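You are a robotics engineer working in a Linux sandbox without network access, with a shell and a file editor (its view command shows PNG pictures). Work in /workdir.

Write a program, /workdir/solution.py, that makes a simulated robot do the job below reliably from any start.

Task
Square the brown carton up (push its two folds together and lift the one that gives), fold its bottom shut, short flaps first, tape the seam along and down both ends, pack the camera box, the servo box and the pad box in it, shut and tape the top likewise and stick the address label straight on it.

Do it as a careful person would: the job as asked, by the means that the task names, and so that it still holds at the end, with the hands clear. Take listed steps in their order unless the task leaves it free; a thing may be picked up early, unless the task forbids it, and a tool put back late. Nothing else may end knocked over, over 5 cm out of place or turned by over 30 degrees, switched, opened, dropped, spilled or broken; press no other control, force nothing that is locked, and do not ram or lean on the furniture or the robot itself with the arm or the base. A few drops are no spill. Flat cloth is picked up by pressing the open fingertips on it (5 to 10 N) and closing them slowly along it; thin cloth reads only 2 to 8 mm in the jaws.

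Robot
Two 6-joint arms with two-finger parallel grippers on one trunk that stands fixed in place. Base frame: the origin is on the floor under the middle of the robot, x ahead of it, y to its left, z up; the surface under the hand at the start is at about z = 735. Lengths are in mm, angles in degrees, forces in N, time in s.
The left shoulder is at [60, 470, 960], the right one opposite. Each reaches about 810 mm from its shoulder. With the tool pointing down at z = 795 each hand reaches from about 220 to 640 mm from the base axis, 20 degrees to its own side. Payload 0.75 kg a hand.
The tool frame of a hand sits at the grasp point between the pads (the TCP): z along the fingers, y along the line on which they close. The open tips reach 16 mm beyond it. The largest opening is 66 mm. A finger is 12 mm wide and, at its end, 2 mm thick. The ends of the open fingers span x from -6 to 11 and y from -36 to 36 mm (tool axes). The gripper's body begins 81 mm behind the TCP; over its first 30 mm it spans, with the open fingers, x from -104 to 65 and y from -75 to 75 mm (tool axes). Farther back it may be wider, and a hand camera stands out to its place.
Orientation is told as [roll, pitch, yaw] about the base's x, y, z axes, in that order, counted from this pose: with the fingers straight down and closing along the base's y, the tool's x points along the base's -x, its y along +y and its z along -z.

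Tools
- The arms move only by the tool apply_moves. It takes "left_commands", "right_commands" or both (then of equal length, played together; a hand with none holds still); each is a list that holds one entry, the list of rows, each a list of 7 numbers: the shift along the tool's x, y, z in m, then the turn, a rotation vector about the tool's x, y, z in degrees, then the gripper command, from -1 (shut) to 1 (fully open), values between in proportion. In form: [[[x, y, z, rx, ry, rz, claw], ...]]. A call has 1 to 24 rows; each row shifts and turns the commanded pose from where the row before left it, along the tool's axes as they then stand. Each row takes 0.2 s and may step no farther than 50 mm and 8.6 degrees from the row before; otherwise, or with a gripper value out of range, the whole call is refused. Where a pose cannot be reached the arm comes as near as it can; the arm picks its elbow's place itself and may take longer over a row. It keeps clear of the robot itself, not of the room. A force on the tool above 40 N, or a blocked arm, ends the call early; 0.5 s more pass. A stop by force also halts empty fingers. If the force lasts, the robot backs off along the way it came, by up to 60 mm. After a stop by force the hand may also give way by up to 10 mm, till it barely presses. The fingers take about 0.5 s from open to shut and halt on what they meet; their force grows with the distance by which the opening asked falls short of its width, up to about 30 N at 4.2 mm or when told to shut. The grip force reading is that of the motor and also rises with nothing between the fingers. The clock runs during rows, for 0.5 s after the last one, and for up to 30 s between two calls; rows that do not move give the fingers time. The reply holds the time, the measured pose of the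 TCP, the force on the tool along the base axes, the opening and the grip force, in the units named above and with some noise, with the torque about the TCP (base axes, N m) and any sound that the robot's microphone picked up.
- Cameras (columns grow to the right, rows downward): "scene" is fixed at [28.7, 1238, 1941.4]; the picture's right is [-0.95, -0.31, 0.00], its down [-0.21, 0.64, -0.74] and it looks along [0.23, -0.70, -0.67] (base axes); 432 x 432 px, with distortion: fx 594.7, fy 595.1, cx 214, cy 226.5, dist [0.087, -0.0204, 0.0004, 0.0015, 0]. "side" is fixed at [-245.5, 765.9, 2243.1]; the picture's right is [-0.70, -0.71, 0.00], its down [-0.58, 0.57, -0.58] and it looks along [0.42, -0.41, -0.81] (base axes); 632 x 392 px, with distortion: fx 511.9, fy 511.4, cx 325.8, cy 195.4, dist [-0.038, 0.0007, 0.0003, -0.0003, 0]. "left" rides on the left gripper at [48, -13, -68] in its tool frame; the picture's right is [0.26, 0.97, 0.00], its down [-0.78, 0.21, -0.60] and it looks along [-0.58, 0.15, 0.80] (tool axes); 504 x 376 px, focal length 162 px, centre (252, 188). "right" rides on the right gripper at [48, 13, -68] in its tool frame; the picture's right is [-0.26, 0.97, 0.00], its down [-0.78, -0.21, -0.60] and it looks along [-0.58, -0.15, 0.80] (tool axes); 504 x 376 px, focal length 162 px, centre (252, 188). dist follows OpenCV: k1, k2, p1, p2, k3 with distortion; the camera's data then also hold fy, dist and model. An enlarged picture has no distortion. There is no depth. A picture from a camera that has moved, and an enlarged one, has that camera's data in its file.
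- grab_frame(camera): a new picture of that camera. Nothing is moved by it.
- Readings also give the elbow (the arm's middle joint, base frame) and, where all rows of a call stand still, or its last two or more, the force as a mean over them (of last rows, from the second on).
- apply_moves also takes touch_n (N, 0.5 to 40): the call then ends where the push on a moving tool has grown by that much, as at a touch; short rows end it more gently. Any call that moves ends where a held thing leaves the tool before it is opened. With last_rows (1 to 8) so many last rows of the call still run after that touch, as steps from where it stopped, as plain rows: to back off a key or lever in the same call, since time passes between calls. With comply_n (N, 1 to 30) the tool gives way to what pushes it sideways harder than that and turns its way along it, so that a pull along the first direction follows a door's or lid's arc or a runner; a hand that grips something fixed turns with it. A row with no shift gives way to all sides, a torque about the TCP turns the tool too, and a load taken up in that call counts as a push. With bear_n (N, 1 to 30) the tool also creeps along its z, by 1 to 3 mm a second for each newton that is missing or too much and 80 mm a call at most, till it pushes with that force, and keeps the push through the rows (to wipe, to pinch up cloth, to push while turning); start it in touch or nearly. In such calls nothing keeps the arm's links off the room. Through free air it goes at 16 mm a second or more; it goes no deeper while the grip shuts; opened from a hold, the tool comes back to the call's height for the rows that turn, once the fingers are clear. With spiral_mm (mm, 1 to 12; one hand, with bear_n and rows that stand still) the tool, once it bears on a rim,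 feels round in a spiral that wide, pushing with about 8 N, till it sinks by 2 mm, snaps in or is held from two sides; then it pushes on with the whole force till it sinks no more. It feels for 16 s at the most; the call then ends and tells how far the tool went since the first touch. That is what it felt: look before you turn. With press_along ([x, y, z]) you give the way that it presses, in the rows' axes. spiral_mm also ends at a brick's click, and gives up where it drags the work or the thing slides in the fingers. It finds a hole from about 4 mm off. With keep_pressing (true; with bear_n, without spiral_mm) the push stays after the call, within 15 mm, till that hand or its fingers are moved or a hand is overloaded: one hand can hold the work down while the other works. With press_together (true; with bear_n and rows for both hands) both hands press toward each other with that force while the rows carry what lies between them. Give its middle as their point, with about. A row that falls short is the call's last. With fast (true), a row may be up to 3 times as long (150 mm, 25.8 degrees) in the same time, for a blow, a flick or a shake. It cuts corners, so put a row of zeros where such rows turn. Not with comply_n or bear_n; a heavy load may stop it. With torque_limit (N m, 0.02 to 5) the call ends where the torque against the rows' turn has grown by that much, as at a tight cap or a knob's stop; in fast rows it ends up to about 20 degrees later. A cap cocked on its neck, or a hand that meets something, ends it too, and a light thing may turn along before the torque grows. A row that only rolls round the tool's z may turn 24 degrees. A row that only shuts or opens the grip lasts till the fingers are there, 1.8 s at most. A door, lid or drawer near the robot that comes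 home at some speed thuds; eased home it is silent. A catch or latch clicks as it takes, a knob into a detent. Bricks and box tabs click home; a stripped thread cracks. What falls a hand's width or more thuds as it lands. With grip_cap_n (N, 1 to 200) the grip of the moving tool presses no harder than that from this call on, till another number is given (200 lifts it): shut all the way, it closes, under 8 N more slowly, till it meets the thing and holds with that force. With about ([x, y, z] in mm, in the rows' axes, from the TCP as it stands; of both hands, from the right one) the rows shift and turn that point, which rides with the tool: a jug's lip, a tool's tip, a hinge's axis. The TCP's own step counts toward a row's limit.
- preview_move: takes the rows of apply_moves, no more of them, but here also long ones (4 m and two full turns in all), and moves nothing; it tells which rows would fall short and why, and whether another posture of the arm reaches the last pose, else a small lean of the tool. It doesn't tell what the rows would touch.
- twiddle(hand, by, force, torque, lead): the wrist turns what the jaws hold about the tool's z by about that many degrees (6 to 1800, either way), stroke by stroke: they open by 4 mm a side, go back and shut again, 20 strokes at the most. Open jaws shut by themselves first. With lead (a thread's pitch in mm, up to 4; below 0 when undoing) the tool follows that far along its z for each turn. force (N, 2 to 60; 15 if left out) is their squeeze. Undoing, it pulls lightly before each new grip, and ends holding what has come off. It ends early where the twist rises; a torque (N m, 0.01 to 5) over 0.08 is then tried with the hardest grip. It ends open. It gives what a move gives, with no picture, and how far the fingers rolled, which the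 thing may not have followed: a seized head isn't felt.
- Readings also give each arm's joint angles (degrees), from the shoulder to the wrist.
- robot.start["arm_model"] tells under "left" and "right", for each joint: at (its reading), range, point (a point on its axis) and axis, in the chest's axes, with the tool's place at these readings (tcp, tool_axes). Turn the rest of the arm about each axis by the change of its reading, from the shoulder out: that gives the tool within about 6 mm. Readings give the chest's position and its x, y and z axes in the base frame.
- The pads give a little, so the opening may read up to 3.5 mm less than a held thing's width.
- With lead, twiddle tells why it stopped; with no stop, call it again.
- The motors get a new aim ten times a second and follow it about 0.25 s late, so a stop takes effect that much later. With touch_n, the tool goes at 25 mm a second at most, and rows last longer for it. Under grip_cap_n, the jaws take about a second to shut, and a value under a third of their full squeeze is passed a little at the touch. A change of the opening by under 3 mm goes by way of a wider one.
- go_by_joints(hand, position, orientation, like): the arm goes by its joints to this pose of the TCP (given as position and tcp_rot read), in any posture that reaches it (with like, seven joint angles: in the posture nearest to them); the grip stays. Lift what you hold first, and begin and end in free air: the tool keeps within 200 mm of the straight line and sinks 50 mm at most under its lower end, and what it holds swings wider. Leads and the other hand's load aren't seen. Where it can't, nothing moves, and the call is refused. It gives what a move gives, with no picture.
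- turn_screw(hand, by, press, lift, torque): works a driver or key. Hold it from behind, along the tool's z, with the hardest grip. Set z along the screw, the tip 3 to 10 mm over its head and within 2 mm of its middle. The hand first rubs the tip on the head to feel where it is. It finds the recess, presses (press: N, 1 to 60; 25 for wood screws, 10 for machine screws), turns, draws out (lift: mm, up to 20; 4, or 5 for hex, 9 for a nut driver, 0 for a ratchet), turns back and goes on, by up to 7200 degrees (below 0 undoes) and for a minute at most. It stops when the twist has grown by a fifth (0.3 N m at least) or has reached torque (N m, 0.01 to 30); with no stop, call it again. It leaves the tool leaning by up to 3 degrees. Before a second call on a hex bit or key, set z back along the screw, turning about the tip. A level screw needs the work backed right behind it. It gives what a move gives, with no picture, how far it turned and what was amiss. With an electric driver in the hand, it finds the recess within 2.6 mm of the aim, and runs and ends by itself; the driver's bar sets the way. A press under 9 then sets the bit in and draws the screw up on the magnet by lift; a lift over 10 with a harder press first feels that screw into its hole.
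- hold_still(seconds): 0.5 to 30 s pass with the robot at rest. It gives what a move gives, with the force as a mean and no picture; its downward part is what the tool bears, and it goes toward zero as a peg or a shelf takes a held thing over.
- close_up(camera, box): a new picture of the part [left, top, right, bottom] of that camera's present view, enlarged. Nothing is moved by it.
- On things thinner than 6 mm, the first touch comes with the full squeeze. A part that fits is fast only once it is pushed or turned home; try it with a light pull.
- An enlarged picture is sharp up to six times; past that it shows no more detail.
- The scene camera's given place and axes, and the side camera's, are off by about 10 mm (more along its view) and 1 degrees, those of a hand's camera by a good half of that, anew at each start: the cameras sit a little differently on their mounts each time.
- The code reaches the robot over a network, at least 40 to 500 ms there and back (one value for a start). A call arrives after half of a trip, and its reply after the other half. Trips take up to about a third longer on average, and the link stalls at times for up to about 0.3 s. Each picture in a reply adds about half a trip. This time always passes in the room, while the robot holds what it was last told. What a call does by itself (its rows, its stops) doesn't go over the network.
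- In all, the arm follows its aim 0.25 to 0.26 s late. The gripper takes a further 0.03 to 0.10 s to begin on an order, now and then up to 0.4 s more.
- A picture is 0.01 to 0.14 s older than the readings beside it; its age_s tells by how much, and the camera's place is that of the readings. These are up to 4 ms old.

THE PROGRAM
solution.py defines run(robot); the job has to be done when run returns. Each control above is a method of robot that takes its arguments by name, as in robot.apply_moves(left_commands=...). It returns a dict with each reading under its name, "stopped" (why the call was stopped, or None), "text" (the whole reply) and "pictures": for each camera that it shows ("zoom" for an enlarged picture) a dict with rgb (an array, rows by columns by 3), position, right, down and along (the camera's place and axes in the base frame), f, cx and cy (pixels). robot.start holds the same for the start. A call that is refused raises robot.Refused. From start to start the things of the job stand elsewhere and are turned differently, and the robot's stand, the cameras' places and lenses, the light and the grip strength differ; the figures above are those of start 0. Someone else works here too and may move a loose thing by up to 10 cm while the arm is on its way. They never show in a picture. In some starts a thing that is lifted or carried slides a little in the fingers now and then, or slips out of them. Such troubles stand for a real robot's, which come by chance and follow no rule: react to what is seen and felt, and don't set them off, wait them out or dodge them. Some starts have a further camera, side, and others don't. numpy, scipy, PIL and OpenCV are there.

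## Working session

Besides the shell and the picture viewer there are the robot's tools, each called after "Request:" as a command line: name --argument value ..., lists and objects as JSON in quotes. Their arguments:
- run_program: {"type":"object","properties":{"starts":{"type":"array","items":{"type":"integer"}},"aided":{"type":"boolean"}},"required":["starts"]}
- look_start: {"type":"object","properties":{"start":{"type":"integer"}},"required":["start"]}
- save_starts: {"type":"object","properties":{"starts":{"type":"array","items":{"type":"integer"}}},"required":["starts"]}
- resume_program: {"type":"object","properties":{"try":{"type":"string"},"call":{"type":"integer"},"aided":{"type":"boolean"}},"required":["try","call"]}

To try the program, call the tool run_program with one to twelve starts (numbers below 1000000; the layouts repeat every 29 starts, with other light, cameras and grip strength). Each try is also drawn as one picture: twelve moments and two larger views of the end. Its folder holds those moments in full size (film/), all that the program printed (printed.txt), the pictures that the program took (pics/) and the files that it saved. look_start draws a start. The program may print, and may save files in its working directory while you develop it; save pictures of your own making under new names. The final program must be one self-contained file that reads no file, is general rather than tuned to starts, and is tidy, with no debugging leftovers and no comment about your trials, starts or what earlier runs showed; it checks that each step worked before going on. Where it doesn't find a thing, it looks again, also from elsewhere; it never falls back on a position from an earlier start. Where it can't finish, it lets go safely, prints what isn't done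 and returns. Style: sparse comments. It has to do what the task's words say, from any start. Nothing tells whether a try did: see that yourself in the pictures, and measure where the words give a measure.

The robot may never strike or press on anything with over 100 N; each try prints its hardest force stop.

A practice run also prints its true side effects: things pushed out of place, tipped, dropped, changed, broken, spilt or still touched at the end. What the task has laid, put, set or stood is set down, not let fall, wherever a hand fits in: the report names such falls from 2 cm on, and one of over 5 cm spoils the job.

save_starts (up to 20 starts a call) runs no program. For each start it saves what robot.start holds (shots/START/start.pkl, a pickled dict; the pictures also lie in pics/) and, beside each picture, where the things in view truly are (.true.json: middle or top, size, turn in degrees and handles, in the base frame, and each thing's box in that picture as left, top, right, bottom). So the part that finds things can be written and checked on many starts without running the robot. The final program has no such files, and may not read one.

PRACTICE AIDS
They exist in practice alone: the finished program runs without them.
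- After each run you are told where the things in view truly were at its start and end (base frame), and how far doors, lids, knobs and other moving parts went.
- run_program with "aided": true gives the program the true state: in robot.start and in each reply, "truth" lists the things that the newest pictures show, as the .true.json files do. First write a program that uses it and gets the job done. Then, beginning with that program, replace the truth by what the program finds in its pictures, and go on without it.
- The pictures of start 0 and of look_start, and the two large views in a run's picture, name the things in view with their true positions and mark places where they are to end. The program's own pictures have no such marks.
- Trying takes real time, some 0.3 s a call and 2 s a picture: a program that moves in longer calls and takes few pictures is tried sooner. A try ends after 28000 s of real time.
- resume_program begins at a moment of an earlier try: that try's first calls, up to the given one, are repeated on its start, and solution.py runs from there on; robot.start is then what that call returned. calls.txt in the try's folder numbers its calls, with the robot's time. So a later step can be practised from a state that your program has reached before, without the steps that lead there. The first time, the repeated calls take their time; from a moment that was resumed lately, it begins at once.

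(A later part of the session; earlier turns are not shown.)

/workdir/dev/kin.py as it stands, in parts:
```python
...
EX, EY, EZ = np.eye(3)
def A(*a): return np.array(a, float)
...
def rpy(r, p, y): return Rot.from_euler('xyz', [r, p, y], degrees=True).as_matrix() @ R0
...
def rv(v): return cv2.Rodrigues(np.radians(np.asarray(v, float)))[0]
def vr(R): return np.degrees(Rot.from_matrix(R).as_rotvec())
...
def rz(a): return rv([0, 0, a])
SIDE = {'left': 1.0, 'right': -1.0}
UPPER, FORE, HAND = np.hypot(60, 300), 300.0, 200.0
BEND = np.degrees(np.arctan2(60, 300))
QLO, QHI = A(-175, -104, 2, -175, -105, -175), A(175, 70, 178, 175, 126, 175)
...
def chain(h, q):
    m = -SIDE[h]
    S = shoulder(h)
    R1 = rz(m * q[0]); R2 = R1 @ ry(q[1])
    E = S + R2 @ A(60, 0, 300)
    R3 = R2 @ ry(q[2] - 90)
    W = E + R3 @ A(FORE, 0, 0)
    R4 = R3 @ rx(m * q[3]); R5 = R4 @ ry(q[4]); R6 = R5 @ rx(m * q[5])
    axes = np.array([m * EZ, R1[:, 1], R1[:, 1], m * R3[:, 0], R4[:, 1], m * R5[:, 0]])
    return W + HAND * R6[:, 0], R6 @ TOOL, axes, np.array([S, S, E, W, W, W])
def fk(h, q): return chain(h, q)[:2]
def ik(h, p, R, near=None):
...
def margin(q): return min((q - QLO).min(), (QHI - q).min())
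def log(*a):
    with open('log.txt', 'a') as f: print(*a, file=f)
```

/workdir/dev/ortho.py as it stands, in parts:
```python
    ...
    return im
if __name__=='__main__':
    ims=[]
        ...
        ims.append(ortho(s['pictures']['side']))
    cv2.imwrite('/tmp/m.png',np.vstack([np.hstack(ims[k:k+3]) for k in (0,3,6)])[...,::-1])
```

Request:
run_program --starts '[0]'

```text
start 0: the program crashed; ended at 5 s after 6 calls; force stops 0; side effects: none; picture: runs/005_start0/film.png
truly, at the start (base frame, mm): brown carton middle [361.0, 96.0, 737.0], turned -94.0 degrees; camera box middle [613.0, 236.0, 752.0], turned 89.0 degrees; brown carton inside top [317.0, 99.0, 813.0], turned -94.0 degrees; servo box middle [523.0, 282.0, 755.0], turned -104.0 degrees; pad box middle [439.0, 391.0, 751.0], turned 6.0 degrees; address label middle [498.0, -450.0, 810.0], turned -100.0 degrees; ball of twine middle [435.0, 520.0, 770.0], turned -90.0 degrees; brown carton back bottom flap middle [261.0, -47.0, 746.0], turned to 0.0 degrees (shut 90.0, open 0.0); brown carton back wall middle [350.0, -54.0, 746.0], turned to 178.0 degrees (shut 90.0, open 0.0); brown carton left wall middle [364.0, 131.0, 743.0], turned to 2.0 degrees (shut 90.0, open 0.0); brown carton left top flap middle [449.0, 124.0, 743.0], turned to 0.0 degrees (shut 90.0, open 0.0); brown carton back top flap middle [438.0, -61.0, 746.0], turned to 0.0 degrees (shut 90.0, open 0.0); brown carton front bottom flap middle [273.0, 103.0, 737.0], turned to 0.0 degrees (shut 90.0, open 0.0); brown carton left bottom flap middle [279.0, 137.0, 743.0], turned to 0.0 degrees (shut 90.0, open 0.0); brown carton front top flap middle [450.0, 89.0, 737.0], turned to 0.0 degrees (shut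 90.0, open 0.0); red tape gun middle [433.0, -275.0, 764.0], turned -5.0 degrees
truly, at the end (base frame, mm): brown carton middle [361.0, 96.0, 737.0], turned -94.0 degrees; camera box middle [613.0, 236.0, 752.0], turned 89.0 degrees; brown carton inside top [317.0, 99.0, 813.0], turned -94.0 degrees; servo box middle [523.0, 282.0, 755.0], turned -104.0 degrees; pad box middle [439.0, 391.0, 751.0], turned 6.0 degrees; address label middle [498.0, -450.0, 810.0], turned -100.0 degrees; red tape gun middle [433.0, -275.0, 764.0], turned -5.0 degrees; label feeder middle [531.0, -456.0, 772.0], turned -100.0 degrees; ball of twine middle [435.0, 520.0, 770.0], turned -90.0 degrees; brown carton right wall middle [347.0, -89.0, 739.0], turned to 2.0 degrees (shut 90.0, open 0.0); brown carton left wall middle [364.0, 131.0, 743.0], turned to 2.0 degrees (shut 90.0, open 0.0); brown carton right top flap middle [432.0, -95.0, 739.0], turned to -0.0 degrees (shut 90.0, open 0.0); brown carton left top flap middle [449.0, 124.0, 743.0], turned to 0.0 degrees (shut 90.0, open 0.0); brown carton left bottom flap middle [279.0, 137.0, 743.0], turned to 0.0 degrees (shut 90.0, open 0.0); brown carton back wall middle [350.0, -54.0, 746.0], turned to 178.0 degrees (shut 90.0, open 0.0); brown carton front top flap middle [450.0, 89.0, 737.0], turned to 0.0 degrees (shut 90.0, open 0.0)
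truly, parts that move: brown carton back bottom flap turns from 90 (shut) to 0 (open) degrees: 0 at the start, 0 to 0 on the way, 0 at the end; brown carton back wall turns from 90 (shut) to 0 (open) degrees: 178 at the start, 178 to 178 on the way, 178 at the end; brown carton left wall turns from 90 (shut) to 0 (open) degrees: 2 at the start, 2 to 2 on the way, 2 at the end; brown carton left top flap turns from 90 (shut) to 0 (open) degrees: 0 at the start, 0 to 0 on the way, 0 at the end; brown carton back top flap turns from 90 (shut) to 0 (open) degrees: 0 at the start, 0 to 0 on the way, 0 at the end; brown carton front bottom flap turns from 90 (shut) to 0 (open) degrees: 0 at the start, 0 to 0 on the way, 0 at the end; brown carton left bottom flap turns from 90 (shut) to 0 (open) degrees: 0 at the start, 0 to 0 on the way, 0 at the end; brown carton front top flap turns from 90 (shut) to 0 (open) degrees: 0 at the start, 0 to 0 on the way, 0 at the end
Traceback (most recent call last):
  File "solution.py", line 67, in run
    r = robot.preview_move(right_commands=[[[0,0,2,0,0,0,1]]]); log(r)
Refused: 2 is not a number from -1.5 to 1.5
```

```bash
cd /workdir/runs/005*; cat log.txt
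```

```text
{'stopped': None, 'text': 'every row is in reach', 'every row is in reach': '', 'pictures': {}}
{'stopped': None, 'text': 'right hand would fall short: row 1 (row 1: the arm is stretched; short by 428.0 mm and 0.0 degrees; no clear posture reaches the last pose from here)', 'right hand would fall short': 'row 1 (row 1: the arm is stretched; short by 428.0 mm and 0.0 degrees; no clear posture reaches the last pose from here)', 'pictures': {}}
{'stopped': None, 'text': 'right hand would fall short: row 1 (row 1: the arm is stretched; short by 759.0 mm and 0.0 degrees; no clear posture reaches the last pose from here)', 'right hand would fall short': 'row 1 (row 1: the arm is stretched; short by 759.0 mm and 0.0 degrees; no clear posture reaches the last pose from here)', 'pictures': {}}
gbj 3.1 [327.8, -400.0, 842.5] [-0.4, 1.7, 0.2] [4.4, 1.2, -0.7] 66.1 ([], None)
still 5.0 [327.1, -400.7, 842.3] [-0.4, 1.7, 0.2] [4.0, 1.1, -1.6] 0.1 (['left_mean force: [-0.44, 0.48, -0.71]', 'right_mean force: [3.17, 0.83, -1.9]'], None)
```

```bash
cd /workdir/dev; sed -i '/preview_move/d' e1.py; sed -i 's/np.hypot(60, 300)/np.hypot(59.55, 300)/; s/np.arctan2(60, 300)/np.arctan2(59.55, 300)/; s/A(60, 0, 300)/A(59.55, 0, 300)/' kin.py; cat kin.py e1.py > ../solution.py
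```

```text
(no output)
```

Request:
run_program --starts '[0]'

```text
start 0: the program ran to its end; ended at 34 s after 18 calls; force stops 2, the hardest at 48 N; side effects: none; picture: runs/006_start0/film.png
truly, at the start (base frame, mm): brown carton middle [361.0, 96.0, 737.0], turned -94.0 degrees; camera box middle [613.0, 236.0, 752.0], turned 89.0 degrees; brown carton inside top [317.0, 99.0, 813.0], turned -94.0 degrees; servo box middle [523.0, 282.0, 755.0], turned -104.0 degrees; pad box middle [439.0, 391.0, 751.0], turned 6.0 degrees; address label middle [498.0, -450.0, 810.0], turned -100.0 degrees; ball of twine middle [435.0, 520.0, 770.0], turned -90.0 degrees; brown carton back bottom flap middle [261.0, -47.0, 746.0], turned to 0.0 degrees (shut 90.0, open 0.0); brown carton back wall middle [350.0, -54.0, 746.0], turned to 178.0 degrees (shut 90.0, open 0.0); brown carton left wall middle [364.0, 131.0, 743.0], turned to 2.0 degrees (shut 90.0, open 0.0); brown carton left top flap middle [449.0, 124.0, 743.0], turned to 0.0 degrees (shut 90.0, open 0.0); brown carton back top flap middle [438.0, -61.0, 746.0], turned to 0.0 degrees (shut 90.0, open 0.0); brown carton front bottom flap middle [273.0, 103.0, 737.0], turned to 0.0 degrees (shut 90.0, open 0.0); brown carton left bottom flap middle [279.0, 137.0, 743.0], turned to 0.0 degrees (shut 90.0, open 0.0); brown carton front top flap middle [450.0, 89.0, 737.0], turned to 0.0 degrees (shut 90.0, open 0.0); red tape gun middle [433.0, -275.0, 764.0], turned -5.0 degrees
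truly, at the end (base frame, mm): brown carton middle [361.0, 96.0, 737.0], turned -94.0 degrees; camera box middle [613.0, 236.0, 752.0], turned 89.0 degrees; brown carton inside top [317.0, 99.0, 813.0], turned -94.0 degrees; servo box middle [523.0, 282.0, 755.0], turned -104.0 degrees; pad box middle [439.0, 391.0, 751.0], turned 6.0 degrees; address label middle [498.0, -450.0, 810.0], turned -100.0 degrees; red tape gun middle [433.0, -275.0, 764.0], turned -5.0 degrees; label feeder middle [531.0, -456.0, 772.0], turned -100.0 degrees; ball of twine middle [435.0, 520.0, 770.0], turned -90.0 degrees; brown carton left wall middle [364.0, 131.0, 743.0], turned to 2.0 degrees (shut 90.0, open 0.0); brown carton left top flap middle [449.0, 124.0, 743.0], turned to 0.0 degrees (shut 90.0, open 0.0); brown carton left bottom flap middle [279.0, 137.0, 743.0], turned to 0.0 degrees (shut 90.0, open 0.0); brown carton front top flap middle [450.0, 89.0, 737.0], turned to 0.0 degrees (shut 90.0, open 0.0); brown carton right wall middle [347.0, -89.0, 739.0], turned to 2.0 degrees (shut 90.0, open 0.0); brown carton right top flap middle [432.0, -95.0, 739.0], turned to -0.0 degrees (shut 90.0, open 0.0); brown carton front bottom flap middle [273.0, 103.0, 737.0], turned to 0.0 degrees (shut 90.0, open 0.0)
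truly, parts that move: brown carton back bottom flap turns from 90 (shut) to 0 (open) degrees: 0 at the start, 0 to 0 on the way, 0 at the end; brown carton back wall turns from 90 (shut) to 0 (open) degrees: 178 at the start, 178 to 178 on the way, 178 at the end; brown carton left wall turns from 90 (shut) to 0 (open) degrees: 2 at the start, 2 to 2 on the way, 2 at the end; brown carton left top flap turns from 90 (shut) to 0 (open) degrees: 0 at the start, 0 to 0 on the way, 0 at the end; brown carton back top flap turns from 90 (shut) to 0 (open) degrees: 0 at the start, 0 to 0 on the way, 0 at the end; brown carton front bottom flap turns from 90 (shut) to 0 (open) degrees: 0 at the start, 0 to 0 on the way, 0 at the end; brown carton left bottom flap turns from 90 (shut) to 0 (open) degrees: 0 at the start, 0 to 0 on the way, 0 at the end; brown carton front top flap turns from 90 (shut) to 0 (open) degrees: 0 at the start, 0 to 0 on the way, 0 at the end
```

```bash
cd /workdir/runs/006*; cat log.txt
```

```text
gbj 2.5 [327.3, -399.5, 842.5] [-0.4, 1.5, 0.0] [4.4, 1.2, -0.7] 66.1 ([], None)
still 4.4 [327.1, -400.6, 842.5] [-0.4, 1.5, 0.2] [2.7, -0.1, -1.8] 0.1 (['left_mean force: [-0.48, 0.5, -0.74]', 'right_mean force: [3.11, 0.97, -1.92]'], None)
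down50 6.1 [331.9, -399.8, 801.6] [0.0, 0.0, 0.2] [0.7, 1.3, 1.9] 0.1 ([], None)
touch 9.3 [331.5, -399.9, 750.3] [0.0, 0.0, 0.1] [-3.7, -0.2, 12.3] 0.1 (["stopped in row 12 (right hand): the force on the tool changed by as much as was asked; the commanded pose now lies on the row's line, as far along as the tool got"], "stopped in row 12 (right hand): the force on the tool changed by as much as was asked; the commanded pose now lies on the row's line, as far along as the tool got")
still 10.6 [331.4, -399.9, 750.4] [0.1, 0.0, 0.1] [-2.1, -1.3, 7.6] 0.1 (['left_mean force: [-0.68, 0.36, -0.37]', 'right_mean force: [-1.88, -0.71, 9.67]'], None)
d5 11.5 [331.5, -399.9, 750.3] [0.1, -0.1, 0.1] [-5.9, -3.2, 19.7] 0.1 ([], None)
d5 12.8 [332.0, -398.6, 750.5] [0.3, -0.4, 0.0] [1.0, 1.1, 3.4] 0.1 (['stops so far: 1, the hardest at 42 N', 'stopped in row 1 (right hand): the force on the tool passed its limit at 42 N (the readings are from after the stop); the commanded pose is now the measured one'], 'stopped in row 1 (right hand): the force on the tool passed its limit at 42 N (the readings are from after the stop); the commanded pose is now the measured one')
d5 13.7 [332.4, -398.6, 750.3] [0.3, -0.6, 0.1] [-6.8, 1.1, 16.5] 0.2 (['stops so far: 1, the hardest at 42 N'], None)
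d5 15.0 [332.3, -398.6, 750.3] [0.4, -0.7, 0.1] [-1.8, -0.6, 11.5] 0.4 (['stops so far: 2, the hardest at 48 N', 'stopped in row 1 (right hand): the force on the tool passed its limit at 48 N (the readings are from after the stop); the commanded pose is now the measured one'], 'stopped in row 1 (right hand): the force on the tool passed its limit at 48 N (the readings are from after the stop); the commanded pose is now the measured one')
up60 16.9 [325.9, -400.1, 803.1] [0.2, 0.3, 0.0] [-0.3, -0.5, -3.3] 0.0 (['stops so far: 2, the hardest at 48 N'], None)
bear 19.6 [334.4, -398.1, 785.3] [0.6, -1.5, 0.0] [0.0, 0.1, 2.2] 0.0 (['left_mean force: [-0.19, 0.02, -0.04]', 'right_mean force: [-0.5, 0.13, 1.32]', 'stops so far: 2, the hardest at 48 N'], None)
bear 22.2 [334.5, -398.4, 757.4] [0.5, -1.3, 0.0] [-0.7, -0.4, 1.9] 0.0 (['left_mean force: [-0.07, 0.2, -0.09]', 'right_mean force: [0.32, 0.14, 2.12]', 'right_still pressing with: 8', 'stops so far: 2, the hardest at 48 N'], None)
hold 23.9 [334.5, -398.5, 750.4] [0.5, -1.3, 0.0] [-5.4, -2.4, 17.1] 0.4 (['left_mean force: [-0.3, -0.03, -0.09]', 'right_mean force: [-2.54, -0.63, 8.75]', 'right_still pressing with: 8', 'stops so far: 2, the hardest at 48 N'], None)
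up60 25.9 [325.9, -400.7, 802.8] [0.1, 0.5, 0.0] [-0.3, -0.4, -4.3] 0.0 (['stops so far: 2, the hardest at 48 N'], None)
gbj 26.9 [322.4, -402.7, 838.4] [-0.6, 1.9, -0.2] [0.0, -1.6, -3.7] 0.0 (['stops so far: 2, the hardest at 48 N'], None)
gbj 28.3 [325.9, -401.2, 938.0] [-0.6, 2.0, -0.2] [0.1, 0.9, -3.6] 0.0 (['stops so far: 2, the hardest at 48 N'], None)
far 31.3 [631.2, -399.7, 944.4] [-0.1, 0.3, -0.2] [-4.2, -0.7, -0.5] 0.0 (['right hand out of reach, approached as far as the arm can: row 11 (row 11: the arm is stretched; short by 31.0 mm and 0.0 degrees)', 'stops so far: 2, the hardest at 48 N'], None)
back300 34.2 [332.1, -399.8, 940.0] [-0.5, 1.6, -0.2] [4.4, 1.1, 0.1] 0.0 (['stops so far: 2, the hardest at 48 N'], None)
```

```bash
cd /workdir/dev; cat > e1.py <<'EOF'
def run(robot):
    rng = np.random.default_rng(1)
    last = robot.start
    cmd = {h: (np.array(last[h+'_position']), rpy(*last[h+'_tcp_rot'])) for h in SIDE}
    rec = []
    def rows_to(h, p1, R1, n):
        p, R = cmd[h]; w = vr(R.T @ R1) / n; d = (p1 - p) / n / 1000; out = []
        for i in range(n):
            out.append([*map(float, R.T @ d), *map(float, w), 1.0]); R = R @ rv(w)
        return out
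    def path_ok(h, p1, R1, q):
        p, R = cmd[h]; w = vr(R.T @ R1)
        for t in np.linspace(0, 1, 15):
            pp = p + (p1 - p) * t; RR = R @ rv(w * t)
            q2 = ik(h, pp, RR, q)
            if margin(q2) < 6 or abs(q2[4]) < 15 or np.linalg.norm(fk(h, q2)[0] - pp) > .5: return False
            q = q2
        return True
    for h in SIDE:
        last = robot.go_by_joints(hand=h, position=[350, 200 * SIDE[h], 980], orientation=[0, 0, 0])
        cmd[h] = (A(350, 200 * SIDE[h], 980), rpy(0, 0, 0))
    for k in range(60):
        tg = {}
        for h in SIDE:
            q = np.delete(last[h + '_joint angles'], 2)
            while True:
                if k % 3 == 0:
                    p = A(rng.uniform(300, 520), SIDE[h] * rng.uniform(130, 420), rng.uniform(900, 1020))
                    R = rv([0, 0, -SIDE[h] * rng.uniform(0, 70)]) @ rv([0, -rng.uniform(-10, 55), 0]) @ rpy(0, 0, SIDE[h] * rng.uniform(-50, 50))
                else:
                    s = 20 if k % 3 == 1 else 6
                    p = cmd[h][0] + rng.normal(size=3) * s; R = rv(rng.normal(size=3) * s / 8) @ cmd[h][1]
                if p[2] > 880 and abs(p[1]) > 110 and path_ok(h, p, R, q): break
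            tg[h] = (p, R)
        n = max(max(int(np.linalg.norm(tg[h][0] - cmd[h][0]) / 30), int(np.linalg.norm(vr(cmd[h][1].T @ tg[h][1])) / 7)) + 1 for h in SIDE)
        last = robot.apply_moves(**{h + '_commands': [rows_to(h, *tg[h], n)] for h in SIDE})
        cmd = tg
        e = dict(cmd=dict(cmd), r=last)
        if last['stopped'] or 'reach' in last['text']: log(k, last['text'])
        if k % 3 == 0:
            for h in SIDE: e[h] = robot.grab_frame(camera=h)
        rec.append(e)
    pickle.dump(rec, open('rec.pkl', 'wb'))
EOF
cat kin.py e1.py > ../solution.py
```

```text
(no output)
```

Request:
run_program --starts '[0,4,5]' --aided true

```text
start 0: the program ran to its end; ended at 108 s after 102 calls; force stops 0; side effects: none; picture: runs/007_start0/film.png
truly, at the start (base frame, mm): brown carton middle [361.0, 96.0, 737.0], turned -94.0 degrees; camera box middle [613.0, 236.0, 752.0], turned 89.0 degrees; brown carton inside top [317.0, 99.0, 813.0], turned -94.0 degrees; servo box middle [523.0, 282.0, 755.0], turned -104.0 degrees; pad box middle [439.0, 391.0, 751.0], turned 6.0 degrees; address label middle [498.0, -450.0, 810.0], turned -100.0 degrees; ball of twine middle [435.0, 520.0, 770.0], turned -90.0 degrees; brown carton back bottom flap middle [261.0, -47.0, 746.0], turned to 0.0 degrees (shut 90.0, open 0.0); brown carton back wall middle [350.0, -54.0, 746.0], turned to 178.0 degrees (shut 90.0, open 0.0); brown carton left wall middle [364.0, 131.0, 743.0], turned to 2.0 degrees (shut 90.0, open 0.0); brown carton left top flap middle [449.0, 124.0, 743.0], turned to 0.0 degrees (shut 90.0, open 0.0); brown carton back top flap middle [438.0, -61.0, 746.0], turned to 0.0 degrees (shut 90.0, open 0.0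); brown carton front bottom flap middle [273.0, 103.0, 737.0], turned to 0.0 degrees (shut 90.0, open 0.0); brown carton left bottom flap middle [279.0, 137.0, 743.0], turned to 0.0 degrees (shut 90.0, open 0.0); brown carton front top flap middle [450.0, 89.0, 737.0], turned to 0.0 degrees (shut 90.0, open 0.0); red tape gun middle [433.0, -275.0, 764.0], turned -5.0 degrees
truly, at the end (base frame, mm): brown carton middle [361.0, 96.0, 737.0], turned -94.0 degrees; camera box middle [613.0, 236.0, 752.0], turned 89.0 degrees; brown carton inside top [317.0, 99.0, 813.0], turned -94.0 degrees; servo box middle [523.0, 282.0, 755.0], turned -104.0 degrees; pad box middle [439.0, 391.0, 751.0], turned 6.0 degrees; address label middle [498.0, -450.0, 810.0], turned -100.0 degrees; red tape gun middle [433.0, -275.0, 764.0], turned -5.0 degrees; label feeder middle [531.0, -456.0, 772.0], turned -100.0 degrees; ball of twine middle [435.0, 520.0, 770.0], turned -90.0 degrees; brown carton left top flap middle [449.0, 124.0, 743.0], turned to 0.0 degrees (shut 90.0, open 0.0); brown carton left wall middle [364.0, 131.0, 743.0], turned to 2.0 degrees (shut 90.0, open 0.0); brown carton front top flap middle [450.0, 89.0, 737.0], turned to 0.0 degrees (shut 90.0, open 0.0); brown carton left bottom flap middle [279.0, 137.0, 743.0], turned to 0.0 degrees (shut 90.0, open 0.0); brown carton front bottom flap middle [273.0, 103.0, 737.0], turned to 0.0 degrees (shut 90.0, open 0.0); brown carton right top flap middle [432.0, -95.0, 739.0], turned to -0.0 degrees (shut 90.0, open 0.0); brown carton back top flap middle [438.0, -61.0, 746.0], turned to 0.0 degrees (shut 90.0, open 0.0)
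truly, parts that move: brown carton back bottom flap turns from 90 (shut) to 0 (open) degrees: 0 at the start, 0 to 0 on the way, 0 at the end; brown carton back wall turns from 90 (shut) to 0 (open) degrees: 178 at the start, 178 to 178 on the way, 178 at the end; brown carton left wall turns from 90 (shut) to 0 (open) degrees: 2 at the start, 2 to 2 on the way, 2 at the end; brown carton left top flap turns from 90 (shut) to 0 (open) degrees: 0 at the start, 0 to 0 on the way, 0 at the end; brown carton back top flap turns from 90 (shut) to 0 (open) degrees: 0 at the start, 0 to 0 on the way, 0 at the end; brown carton front bottom flap turns from 90 (shut) to 0 (open) degrees: 0 at the start, 0 to 0 on the way, 0 at the end; brown carton left bottom flap turns from 90 (shut) to 0 (open) degrees: 0 at the start, 0 to 0 on the way, 0 at the end; brown carton front top flap turns from 90 (shut) to 0 (open) degrees: 0 at the start, 0 to 0 on the way, 0 at the end

start 4: the program ran to its end; ended at 113 s after 102 calls; force stops 0; side effects: none; picture: runs/007_start4/film.png
truly, at the start (base frame, mm): brown carton middle [535.0, 175.0, 737.0], turned -90.0 degrees; camera box middle [738.0, 374.0, 752.0], turned -7.0 degrees; brown carton inside top [490.0, 175.0, 813.0], turned -90.0 degrees; servo box middle [447.0, 454.0, 755.0], turned 118.0 degrees; pad box middle [556.0, 370.0, 751.0], turned -69.0 degrees; address label middle [503.0, -335.0, 810.0], turned -90.0 degrees; brown carton back bottom flap middle [446.0, 25.0, 746.0], turned to 0.0 degrees (shut 90.0, open 0.0); brown carton right bottom flap middle [450.0, -10.0, 739.0], turned to -0.0 degrees (shut 90.0, open 0.0); brown carton back wall middle [535.0, 25.0, 746.0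], turned to 178.0 degrees (shut 90.0, open 0.0); brown carton right wall middle [535.0, -10.0, 739.0], turned to 2.0 degrees (shut 90.0, open 0.0); brown carton left bottom flap middle [450.0, 210.0, 743.0], turned to 0.0 degrees (shut 90.0, open 0.0); brown carton front bottom flap middle [446.0, 175.0, 737.0], turned to 0.0 degrees (shut 90.0, open 0.0); red tape gun middle [544.0, -186.0, 764.0], turned 2.0 degrees; brown carton left wall middle [535.0, 210.0, 743.0], turned to 2.0 degrees (shut 90.0, open 0.0); brown carton right top flap middle [620.0, -10.0, 739.0], turned to -0.0 degrees (shut 90.0, open 0.0); brown carton back top flap middle [624.0, 25.0, 746.0], turned to 0.0 degrees (shut 90.0, open 0.0)
truly, at the end (base frame, mm): brown carton middle [535.0, 175.0, 737.0], turned -90.0 degrees; camera box middle [738.0, 374.0, 752.0], turned -7.0 degrees; brown carton inside top [490.0, 175.0, 813.0], turned -90.0 degrees; servo box middle [447.0, 454.0, 755.0], turned 118.0 degrees; pad box middle [556.0, 370.0, 751.0], turned -69.0 degrees; address label middle [503.0, -335.0, 810.0], turned -90.0 degrees; label feeder middle [536.0, -335.0, 772.0], turned -90.0 degrees; brown carton left bottom flap middle [450.0, 210.0, 743.0], turned to 0.0 degrees (shut 90.0, open 0.0); brown carton left wall middle [535.0, 210.0, 743.0], turned to 2.0 degrees (shut 90.0, open 0.0); brown carton front bottom flap middle [446.0, 175.0, 737.0], turned to 0.0 degrees (shut 90.0, open 0.0); brown carton left top flap middle [620.0, 210.0, 743.0], turned to 0.0 degrees (shut 90.0, open 0.0); red tape gun middle [544.0, -186.0, 764.0], turned 2.0 degrees; brown carton front top flap middle [624.0, 175.0, 737.0], turned to 0.0 degrees (shut 90.0, open 0.0); brown carton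 back bottom flap middle [446.0, 25.0, 746.0], turned to 0.0 degrees (shut 90.0, open 0.0); ball of twine middle [535.0, 620.0, 770.0], turned -90.0 degrees; brown carton back wall middle [535.0, 25.0, 746.0], turned to 178.0 degrees (shut 90.0, open 0.0)
truly, parts that move: brown carton back bottom flap turns from 90 (shut) to 0 (open) degrees: 0 at the start, 0 to 0 on the way, 0 at the end; brown carton right bottom flap turns from 90 (shut) to 0 (open) degrees: -0 at the start, -0 to -0 on the way, -0 at the end; brown carton back wall turns from 90 (shut) to 0 (open) degrees: 178 at the start, 178 to 178 on the way, 178 at the end; brown carton right wall turns from 90 (shut) to 0 (open) degrees: 2 at the start, 2 to 2 on the way, 2 at the end; brown carton left bottom flap turns from 90 (shut) to 0 (open) degrees: 0 at the start, 0 to 0 on the way, 0 at the end; brown carton front bottom flap turns from 90 (shut) to 0 (open) degrees: 0 at the start, 0 to 0 on the way, 0 at the end; brown carton left wall turns from 90 (shut) to 0 (open) degrees: 2 at the start, 2 to 2 on the way, 2 at the end; brown carton right top flap turns from 90 (shut) to 0 (open) degrees: -0 at the start, -0 to -0 on the way, -0 at the end

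start 5: the program ran to its end; ended at 103 s after 102 calls; force stops 0; side effects: none; picture: runs/007_start5/film.png
truly, at the start (base frame, mm): brown carton middle [352.0, 107.0, 737.0], turned -62.0 degrees; camera box middle [372.0, 333.0, 752.0], turned 22.0 degrees; brown carton inside top [312.0, 86.0, 813.0], turned -62.0 degrees; servo box middle [490.0, 302.0, 755.0], turned -31.0 degrees; pad box middle [570.0, 131.0, 751.0], turned 144.0 degrees; address label middle [333.0, -451.0, 810.0], turned -81.0 degrees; brown carton back bottom flap middle [343.0, -67.0, 746.0], turned to 0.0 degrees (shut 90.0, open 0.0); brown carton right bottom flap middle [363.0, -97.0, 739.0], turned to -0.0 degrees (shut 90.0, open 0.0); brown carton back wall middle [422.0, -26.0, 746.0], turned to 178.0 degrees (shut 90.0, open 0.0); brown carton right wall middle [438.0, -57.0, 739.0], turned to 2.0 degrees (shut 90.0, open 0.0); brown carton left top flap middle [411.0, 177.0, 743.0], turned to 0.0 degrees (shut 90.0, open 0.0); brown carton left wall middle [336.0, 138.0, 743.0], turned to 2.0 degrees (shut 90.0, open 0.0); brown carton front top flap middle [431.0, 148.0, 737.0], turned to 0.0 degrees (shut 90.0, open 0.0); brown carton front bottom flap middle [273.0, 65.0, 737.0], turned to 0.0 degrees (shut 90.0, open 0.0); brown carton back top flap middle [500.0, 15.0, 746.0], turned to 0.0 degrees (shut 90.0, open 0.0); brown carton right top flap middle [513.0, -18.0, 739.0], turned to -0.0 degrees (shut 90.0, open 0.0)
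truly, at the end (base frame, mm): brown carton middle [352.0, 107.0, 737.0], turned -62.0 degrees; camera box middle [372.0, 333.0, 752.0], turned 22.0 degrees; brown carton inside top [312.0, 86.0, 813.0], turned -62.0 degrees; servo box middle [490.0, 302.0, 755.0], turned -31.0 degrees; pad box middle [570.0, 131.0, 751.0], turned 144.0 degrees; address label middle [333.0, -451.0, 810.0], turned -81.0 degrees; label feeder middle [365.0, -446.0, 772.0], turned -81.0 degrees; red tape gun middle [458.0, -257.0, 764.0], turned 7.0 degrees; brown carton left top flap middle [411.0, 177.0, 743.0], turned to 0.0 degrees (shut 90.0, open 0.0); ball of twine middle [435.0, 520.0, 770.0], turned -90.0 degrees; brown carton front top flap middle [431.0, 148.0, 737.0], turned to 0.0 degrees (shut 90.0, open 0.0); brown carton left wall middle [336.0, 138.0, 743.0], turned to 2.0 degrees (shut 90.0, open 0.0); brown carton right bottom flap middle [363.0, -97.0, 739.0], turned to -0.0 degrees (shut 90.0, open 0.0); brown carton left bottom flap middle [260.0, 98.0, 743.0], turned to 0.0 degrees (shut 90.0, open 0.0); brown carton front bottom flap middle [273.0, 65.0, 737.0], turned to 0.0 degrees (shut 90.0, open 0.0); brown carton back top flap middle [500.0, 15.0, 746.0], turned to 0.0 degrees (shut 90.0, open 0.0)
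truly, parts that move: brown carton back bottom flap turns from 90 (shut) to 0 (open) degrees: 0 at the start, 0 to 0 on the way, 0 at the end; brown carton right bottom flap turns from 90 (shut) to 0 (open) degrees: -0 at the start, -0 to -0 on the way, -0 at the end; brown carton back wall turns from 90 (shut) to 0 (open) degrees: 178 at the start, 178 to 178 on the way, 178 at the end; brown carton right wall turns from 90 (shut) to 0 (open) degrees: 2 at the start, 2 to 2 on the way, 2 at the end; brown carton left top flap turns from 90 (shut) to 0 (open) degrees: 0 at the start, 0 to 0 on the way, 0 at the end; brown carton left wall turns from 90 (shut) to 0 (open) degrees: 2 at the start, 2 to 2 on the way, 2 at the end; brown carton front top flap turns from 90 (shut) to 0 (open) degrees: 0 at the start, 0 to 0 on the way, 0 at the end; brown carton front bottom flap turns from 90 (shut) to 0 (open) degrees: 0 at the start, 0 to 0 on the way, 0 at the end
```

```bash
cd /workdir/runs/; ls; cat 007*/log.txt; ls -la --time-style=full-iso 00[789]*/rec.pkl
```

```text
002_start0
003_start0
004_start0
005_start0
006_start0
007_start0
007_start4
007_start5
-rw-r--r-- 1 agent agent 23188914 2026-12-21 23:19:08.249623303 +0000 007_start0/rec.pkl
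-rw-r--r-- 1 agent agent 23191924 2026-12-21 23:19:03.853623151 +0000 007_start4/rec.pkl
-rw-r--r-- 1 agent agent 23187574 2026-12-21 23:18:55.437622861 +0000 007_start5/rec.pklcat: '007*/log.txt': No such file or directory
```

```bash
cd /workdir/dev; df -h /workdir | tail -1; python3 -c "import matplotlib; print(matplotlib.__version__)"; cat > an1.py <<'EOF'
exec(open('/workdir/dev/kin.py').read())
np.set_printoptions(precision=2)
def gravfeat(h,q):
    p,R,ax,pt=chain(h,q)
    # moment arms of unit weights at elbow, wrist, tcp, and offset along tool x
    pts=[(pt[2],2),(pt[3],3),(p,6),(p+100*R[:,0],6)]
    F=np.zeros((6,len(pts)))
    for k,(c,n) in enumerate(pts):
        for j in range(n): F[j,k]=ax[j]@np.cross(c-pt[j],-EZ)/1000
    return F
if __name__=='__main__':
  for st in (0,4,5):
    rec=pickle.load(open(f'../runs/007_start{st}/rec.pkl','rb'))
    for h in SIDE:
        Q=[];C=[]
        for e in rec:
            q=np.delete(e['r'][h+'_joint angles'],2); Q.append(q); C.append(ik(h,*e['cmd'][h],q))
        Q=np.array(Q);C=np.array(C);E=Q-C
        G=np.array([gravfeat(h,q) for q in Q])
        dC=np.diff(C,axis=0,prepend=C[:1])
        if st==0 and h=='right':
            for j in (0,1,2,4):
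                print(j,[ (round(dC[i,j],1),round(E[i,j],2)) for i in range(1,22)].__repr__().replace('np.float64','').replace('((','(').replace('), (',' ').replace('))',')'))
        out=[]
        for j in range(6):
            m=np.abs(dC[:,j])>3
            X=np.c_[np.sign(dC[:,j]),G[:,j,1:3] if j in(1,2) else G[:,j,2:3] if j in (3,4) else np.ones(len(Q))]
            w=np.linalg.lstsq(X[m],E[m,j],rcond=None)[0]
            out.append(f'{w} {np.std(E[m,j]-X[m]@w):.2f}')
        print(st,h,' | '.join(out))
EOF
python3 an1.py
```

```text
/dev/vda        252G  1.5G   80G   2% /
0 left [-0.27  0.  ] 0.18 | [-0.85  3.16 -0.71] 0.57 | [-0.44  1.6   0.08] 0.38 | [-0.28  2.33] 0.42 | [-0.31  1.44] 0.35 | [-0.21  0.07] 0.55
0 [(-0.5 -0.02) -2.9 0.13) -26.2 0.49) -5.8 0.52) 1.2 0.2) 15.8 0.0) -0.1 0.07) 0.5 0.0) -3.1 0.29) 2.5 -0.21) -0.6 0.36) 30.2 -0.9) 2.1 -0.58) -1.5 -0.05) -13.9 0.37) -1.9 0.04) 1.0 -0.27) 1.0 0.27) 1.1 -0.12) 0.8 -0.04) -34.1 0.56)]
1 [(-2.3 1.86) 1.0 0.89) -29.9 1.27) 0.1 0.94) 1.7 -0.34) 43.1 -0.29) 5.2 -0.4) -0.8 0.58) -14.2 2.33) -1.0 2.24) 0.5 1.72) -20.3 1.62) 4.7 -0.01) 0.5 0.2) 26.9 0.15) -3.2 2.49) -0.4 2.26) -27.8 1.67) -0.1 1.56) -1.9 1.55) -16.8 1.29)]
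2 [(1.6 0.53) -1.0 1.48) 33.3 -0.31) -2.8 0.67) 0.5 0.07) -53.4 1.53) -8.0 1.67) -0.2 0.93) 20.9 -0.28) 2.1 -0.3) -0.5 0.27) 27.7 -0.02) 3.9 0.04) 1.3 -0.31) -62.4 1.12) 6.7 -0.34) 1.9 -0.16) 45.9 -0.27) -1.2 0.79) 1.9 -0.09) 8.9 -0.3)]
4 [(1.3 -0.78) -2.2 -0.01) -4.1 -0.34) 2.3 -0.03) -1.7 0.11) 37.3 -0.61) 5.3 -0.53) 0.2 -0.19) -18.7 0.44) -1.5 0.45) 0.1 0.1) -36.4 -0.81) 1.3 -0.52) -0.5 0.03) 71.6 -0.48) -3.8 0.23) -1.0 0.25) -31.5 0.4) 3.8 -0.14) 0.7 -0.54) 0.9 -0.21)]
0 right [-0.28  0.04] 0.26 | [-1.01  2.15  0.25] 0.29 | [-0.63 -1.03  2.38] 0.31 | [-0.28  6.01] 0.56 | [-0.28 -2.68] 0.30 | [-0.37 -0.03] 0.53
4 left [-0.28  0.06] 0.16 | [-0.89  1.69  0.71] 0.55 | [-0.53  3.41 -1.28] 0.32 | [-0.39  1.55] 0.52 | [-0.36  0.87] 0.33 | [-0.35  0.11] 0.43
4 right [-0.25  0.08] 0.21 | [-0.95  1.24  1.15] 0.22 | [-0.53  0.81  0.57] 0.22 | [-0.24  7.83] 0.35 | [-0.28 -0.61] 0.27 | [-0.39  0.1 ] 0.36
5 left [-0.41  0.03] 0.18 | [-0.92  1.9   0.49] 0.57 | [-0.43  4.75 -2.53] 0.37 | [-0.38  3.28] 0.36 | [-0.3   0.61] 0.43 | [-0.42  0.12] 0.35
5 right [-0.23  0.05] 0.22 | [-1.03  1.12  1.14] 0.27 | [-0.57  2.14 -0.35] 0.33 | [-0.28 10.57] 0.57 | [-0.4  -0.66] 0.34 | [-0.35 -0.09] 0.60Traceback (most recent call last):
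  File "<string>", line 1, in <module>
    import matplotlib; print(matplotlib.__version__)
    ^^^^^^^^^^^^^^^^^
ModuleNotFoundError: No module named 'matplotlib'
```

```bash
cd /workdir/dev; cat > an2.py <<'EOF'
exec(open('/workdir/dev/kin.py').read())
from scipy.optimize import least_squares
import itertools
CORN=np.array(list(itertools.product([-.5,.5],repeat=3)))
def cuboids(truth):
    T={t['name']:t for t in truth}; out=[]
    for n,t in T.items():
        if n in('camera box','servo box','pad box','address label','brown carton','label feeder') and 'box' in t:
            out.append((n,np.array(t['centre'])+(CORN*t['size'])@rz(t['yaw']).T,t['box']))
        elif ('flap' in n or 'wall' in n) and 'box' in t:
            a=np.array(t['axis']); 
            if 'wall' in n: a=np.cross(a,EZ)
            yaw=np.degrees(np.arctan2(a[1],a[0]))
            L=220 if ('front' in n or 'back' in n) else 150
            size=A(L,101,3) if 'wall' in n else A(L-(0 if L>200 else 10),75 if L>200 else 69,3)
            out.append((n,np.array(t['centre'])+(CORN*size)@rz(yaw).T,t['box']))
    return out
def cam(p): return np.array(p['position']), np.c_[p['right'],p['down'],p['along']]
def resid(p,C,R,cubs):
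    r=[]
    for n,P,b in cubs:
        d=(P-C)@R
        if d[:,2].min()<40: r+= [0]*4; continue
        uv=d[:,:2]/d[:,2:]*p['f']+[p['cx'],p['cy']]
        bb=np.r_[uv.min(0),uv.max(0)]; b=np.array(b,float)
        ok=np.r_[b[:2]>1,b[2]<502,b[3]<374]
        r+=list((bb-b)*ok)
    return np.array(r)
if __name__=='__main__':
  rec=pickle.load(open(f'../runs/007_start0/rec.pkl','rb'))
  e=rec[0]['left']; print(e.keys(), type(e['truth']), str(e['truth'])[:200])
  for h in SIDE:
    for e in rec[::3]:
        p=e[h]['pictures'][h]; tr=e[h]['truth']; tr=tr['things'] if isinstance(tr,dict) else tr
        cubs=cuboids(tr); C,R=cam(p)
        s=least_squares(lambda x:resid(p,C+x[:3],rv(x[3:])@R,cubs),np.zeros(6),loss='soft_l1',x_scale=[5,5,5,1,1,1])
        tcp=np.array(e['r'][h+'_position']); Rt=rpy(*e['r'][h+'_tcp_rot'])
        dt=C+s.x[:3]+rv(s.x[3:])@(tcp-C)-tcp
        print(h,len(cubs),'dC',s.x[:3],'rot',s.x[3:],'rot_tool',Rt.T@s.x[3:],'dtcp',dt,'rms %.1f'%np.sqrt(np.mean(s.fun[s.fun!=0]**2)),np.delete(e['r'][h+'_joint angles'],2).round())
EOF
python3 an2.py
```

```text
dict_keys(['stopped', 'text', 'taken', 'truth', 'pictures']) <class 'list'> [{'name': 'brown carton', 'centre': [361.0, 96.0, 737.0], 'size': [220.0, 101.0, 4.0], 'yaw': -94.0, 'tilt': 0, 'foot_top_z': [735.0, 738.0]}, {'name': 'camera box', 'centre': [613.0, 236.0, 752.0], '
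left 0 dC [0. 0. 0.] rot [0. 0. 0.] rot_tool [0. 0. 0.] dtcp [0. 0. 0.] rms nan [  6.   3. 115.  10.  58. -74.]
left 0 dC [0. 0. 0.] rot [0. 0. 0.] rot_tool [0. 0. 0.] dtcp [0. 0. 0.] rms nan [ 22.   1. 134.  83.  16. -91.]
left 0 dC [0. 0. 0.] rot [0. 0. 0.] rot_tool [0. 0. 0.] dtcp [0. 0. 0.] rms nan [ 14.  -1. 143. 100.  25. -91.]
left 0 dC [0. 0. 0.] rot [0. 0. 0.] rot_tool [0. 0. 0.] dtcp [0. 0. 0.] rms nan [ 39.  -7. 124.   3.  45.   0.]
left 0 dC [0. 0. 0.] rot [0. 0. 0.] rot_tool [0. 0. 0.] dtcp [0. 0. 0.] rms nan [ 48.  -5. 116. -33.  45.  28.]
left 0 dC [0. 0. 0.] rot [0. 0. 0.] rot_tool [0. 0. 0.] dtcp [0. 0. 0.] rms nan [ 41.  -1. 114.  -0.  68. -20.]
left 0 dC [0. 0. 0.] rot [0. 0. 0.] rot_tool [0. 0. 0.] dtcp [0. 0. 0.] rms nan [14. 10. 88.  0. 86. -2.]
left 0 dC [0. 0. 0.] rot [0. 0. 0.] rot_tool [0. 0. 0.] dtcp [0. 0. 0.] rms nan [ 61.   2. 114. -33.  50.  84.]
left 0 dC [0. 0. 0.] rot [0. 0. 0.] rot_tool [0. 0. 0.] dtcp [0. 0. 0.] rms nan [ 18.  29.  67.   1.  91. -15.]
left 0 dC [0. 0. 0.] rot [0. 0. 0.] rot_tool [0. 0. 0.] dtcp [0. 0. 0.] rms nan [25. 16. 98. -6. 47.  4.]
left 0 dC [0. 0. 0.] rot [0. 0. 0.] rot_tool [0. 0. 0.] dtcp [0. 0. 0.] rms nan [ 36.  11. 114.  -3.  26.  -6.]
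left 0 dC [0. 0. 0.] rot [0. 0. 0.] rot_tool [0. 0. 0.] dtcp [0. 0. 0.] rms nan [ 49. -10. 135. -35.  19.  60.]
left 0 dC [0. 0. 0.] rot [0. 0. 0.] rot_tool [0. 0. 0.] dtcp [0. 0. 0.] rms nan [  6. -18. 136.  58.  48. -51.]
left 0 dC [0. 0. 0.] rot [0. 0. 0.] rot_tool [0. 0. 0.] dtcp [0. 0. 0.] rms nan [ 52.   4. 117. -34.  31.  36.]
left 0 dC [0. 0. 0.] rot [0. 0. 0.] rot_tool [0. 0. 0.] dtcp [0. 0. 0.] rms nan [ 23.  12.  88.   1.  76. -52.]
left 0 dC [0. 0. 0.] rot [0. 0. 0.] rot_tool [0. 0. 0.] dtcp [0. 0. 0.] rms nan [  8.   5. 106.  42.  45. -28.]
left 0 dC [0. 0. 0.] rot [0. 0. 0.] rot_tool [0. 0. 0.] dtcp [0. 0. 0.] rms nan [ 15.   4. 109.  -1.  65.  41.]
left 0 dC [0. 0. 0.] rot [0. 0. 0.] rot_tool [0. 0. 0.] dtcp [0. 0. 0.] rms nan [  -6.   10.  117.   52.   47. -124.]
left 0 dC [0. 0. 0.] rot [0. 0. 0.] rot_tool [0. 0. 0.] dtcp [0. 0. 0.] rms nan [ 40.   8.  89.  -2.  88. -46.]
left 0 dC [0. 0. 0.] rot [0. 0. 0.] rot_tool [0. 0. 0.] dtcp [0. 0. 0.] rms nan [  17.    3.  128.   50.   22. -106.]
right 0 dC [0. 0. 0.] rot [0. 0. 0.] rot_tool [0. 0. 0.] dtcp [0. 0. 0.] rms nan [ 36.   8. 109. -36.  37.  62.]
right 0 dC [0. 0. 0.] rot [0. 0. 0.] rot_tool [0. 0. 0.] dtcp [0. 0. 0.] rms nan [  7. -23. 142.  35.  31. -89.]
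right 0 dC [0. 0. 0.] rot [0. 0. 0.] rot_tool [0. 0. 0.] dtcp [0. 0. 0.] rms nan [18. 21. 88.  2. 69. -4.]
right 0 dC [0. 0. 0.] rot [0. 0. 0.] rot_tool [0. 0. 0.] dtcp [0. 0. 0.] rms nan [ 16.  14.  99.   4.  57. -57.]
right 0 dC [0. 0. 0.] rot [0. 0. 0.] rot_tool [0. 0. 0.] dtcp [0. 0. 0.] rms nan [ 46.  -8. 129. -58.  18.  82.]
right 0 dC [0. 0. 0.] rot [0. 0. 0.] rot_tool [0. 0. 0.] dtcp [0. 0. 0.] rms nan [34. 23. 73.  1. 90. 62.]
right 0 dC [0. 0. 0.] rot [0. 0. 0.] rot_tool [0. 0. 0.] dtcp [0. 0. 0.] rms nan [ 34.  -7. 126.  -3.  55. -23.]
right 0 dC [0. 0. 0.] rot [0. 0. 0.] rot_tool [0. 0. 0.] dtcp [0. 0. 0.] rms nan [  2. -26. 135.  34.  60. -57.]
right 0 dC [0. 0. 0.] rot [0. 0. 0.] rot_tool [0. 0. 0.] dtcp [0. 0. 0.] rms nan [ 12.  -3. 127.  -2.  63.   2.]
right 0 dC [0. 0. 0.] rot [0. 0. 0.] rot_tool [0. 0. 0.] dtcp [0. 0. 0.] rms nan [29. 22. 91. -4. 74.  5.]
right 0 dC [0. 0. 0.] rot [0. 0. 0.] rot_tool [0. 0. 0.] dtcp [0. 0. 0.] rms nan [ 22.  21.  88.  13.  56. -64.]
right 0 dC [0. 0. 0.] rot [0. 0. 0.] rot_tool [0. 0. 0.] dtcp [0. 0. 0.] rms nan [ 14.   2. 119.  -3.  46. -28.]
right 0 dC [0. 0. 0.] rot [0. 0. 0.] rot_tool [0. 0. 0.] dtcp [0. 0. 0.] rms nan [ 37.  -6. 121.   9.  52. -53.]
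right 0 dC [0. 0. 0.] rot [0. 0. 0.] rot_tool [0. 0. 0.] dtcp [0. 0. 0.] rms nan [ 22.   6.  95.   8.  66. -34.]
right 0 dC [0. 0. 0.] rot [0. 0. 0.] rot_tool [0. 0. 0.] dtcp [0. 0. 0.] rms nan [ 13.  18.  94.   7.  63. -34.]
right 0 dC [0. 0. 0.] rot [0. 0. 0.] rot_tool [0. 0. 0.] dtcp [0. 0. 0.] rms nan [ 10.  -5. 120.   1.  65.   7.]
right 0 dC [0. 0. 0.] rot [0. 0. 0.] rot_tool [0. 0. 0.] dtcp [0. 0. 0.] rms nan [ 20.  -5. 129.  41.  21. -83.]
right 0 dC [0. 0. 0.] rot [0. 0. 0.] rot_tool [0. 0. 0.] dtcp [0. 0. 0.] rms nan [  6. -21. 144.  21.  23. -68.]
right 0 dC [0. 0. 0.] rot [0. 0. 0.] rot_tool [0. 0. 0.] dtcp [0. 0. 0.] rms nan [ 14.  -7. 125.  10.  52. -63.]
right 0 dC [0. 0. 0.] rot [0. 0. 0.] rot_tool [0. 0. 0.] dtcp [0. 0. 0.] rms nan [  -8.    6.  128.   71.   53. -101.]
numpy/_core/fromnumeric.py:3860: RuntimeWarning: Mean of empty slice.
  return _methods._mean(a, axis=axis, dtype=dtype,
numpy/_core/_methods.py:144: RuntimeWarning: invalid value encountered in scalar divide
  ret = ret.dtype.type(ret / rcount)
```

```bash
cd /workdir/dev; cat > an3.py <<'EOF'
exec(open('/workdir/dev/kin.py').read())
rec=pickle.load(open(f'../runs/007_start4/rec.pkl','rb'))
ims=[rec[k][h]['pictures'][h]['rgb'] for h in SIDE for k in (0,3,6)]
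cv2.imwrite('/tmp/m.png',np.vstack([np.hstack(ims[:3]),np.hstack(ims[3:])])[...,::-1])
T={}
for e in rec[::3]:
    for h in SIDE:
        for t in e[h]['truth']: T[t['name']]=t
for n,t in sorted(T.items()):
    if 'carton' in n or 'label' in n or 'gun' in n: print(n.replace('brown carton',''),{k:v for k,v in t.items() if k not in('name','moves','shut_open')})
print([n for n in T if 'carton' not in n])
EOF
python3 an3.py
```

```text
address label {'centre': [503.0, -335.0, 810.0], 'size': [76.0, 100.0, 0.0], 'yaw': -90.0, 'tilt': 0, 'foot_top_z': [809.0, 811.0]}
 {'centre': [535.0, 175.0, 737.0], 'size': [220.0, 101.0, 4.0], 'yaw': -90.0, 'tilt': 0, 'foot_top_z': [735.0, 738.0]}
 back bottom flap {'centre': [446.0, 25.0, 746.0], 'handles': [[416.0, -11.0, 746.0]], 'axis': [0.0, -1.0, 0.0], 'pivot': [484.0, 25.0, 746.0], 'now': 0.0}
 back wall {'centre': [535.0, 25.0, 746.0], 'axis': [-1.0, 0.0, 0.0], 'pivot': [535.0, -85.0, 744.0], 'now': 178.0}
 front bottom flap {'centre': [446.0, 175.0, 737.0], 'handles': [[416.0, 211.0, 737.0]], 'axis': [0.0, 1.0, 0.0], 'pivot': [484.0, 175.0, 737.0], 'now': 0.0}
 front top flap {'centre': [624.0, 175.0, 737.0], 'handles': [[654.0, 175.0, 737.0]], 'axis': [0.0, -1.0, 0.0], 'pivot': [586.0, 175.0, 737.0], 'now': 0.0}
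 inside {'top': [490.0, 175.0, 813.0], 'size': [208.0, 138.0], 'yaw': -90.0}
 left bottom flap {'centre': [450.0, 210.0, 743.0], 'handles': [[420.0, 186.0, 744.0]], 'axis': [0.0, -1.0, 0.03], 'pivot': [488.0, 210.0, 743.0], 'now': 0.0}
 left top flap {'centre': [620.0, 210.0, 743.0], 'handles': [[650.0, 210.0, 743.0]], 'axis': [0.0, 1.0, -0.03], 'pivot': [582.0, 210.0, 743.0], 'now': 0.0}
 left wall {'centre': [535.0, 210.0, 743.0], 'axis': [-1.0, 0.0, 0.0], 'pivot': [535.0, 135.0, 744.0], 'now': 2.0}
 right bottom flap {'centre': [450.0, -10.0, 739.0], 'handles': [[420.0, 14.0, 739.0]], 'axis': [0.0, 1.0, -0.03], 'pivot': [488.0, -10.0, 739.0], 'now': -0.0}
 right top flap {'centre': [620.0, -10.0, 739.0], 'handles': [[650.0, -10.0, 739.0]], 'axis': [0.0, -1.0, 0.03], 'pivot': [582.0, -10.0, 739.0], 'now': -0.0}
 right wall {'centre': [535.0, -10.0, 739.0], 'axis': [-1.0, 0.0, 0.0], 'pivot': [535.0, 65.0, 738.0], 'now': 2.0}
label feeder {'centre': [536.0, -335.0, 772.0], 'size': [120.0, 118.0, 75.0], 'yaw': -90.0, 'tilt': 0, 'foot_top_z': [735.0, 810.0]}
red tape gun {'centre': [544.0, -186.0, 764.0], 'size': [307.0, 125.0, 58.0], 'yaw': 2.0, 'tilt': 0, 'foot_top_z': [735.0, 793.0], 'handles': [[451.0, -207.0, 764.0]]}
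['camera box', 'servo box', 'pad box', 'address label', 'label feeder', 'red tape gun', 'ball of twine']
```

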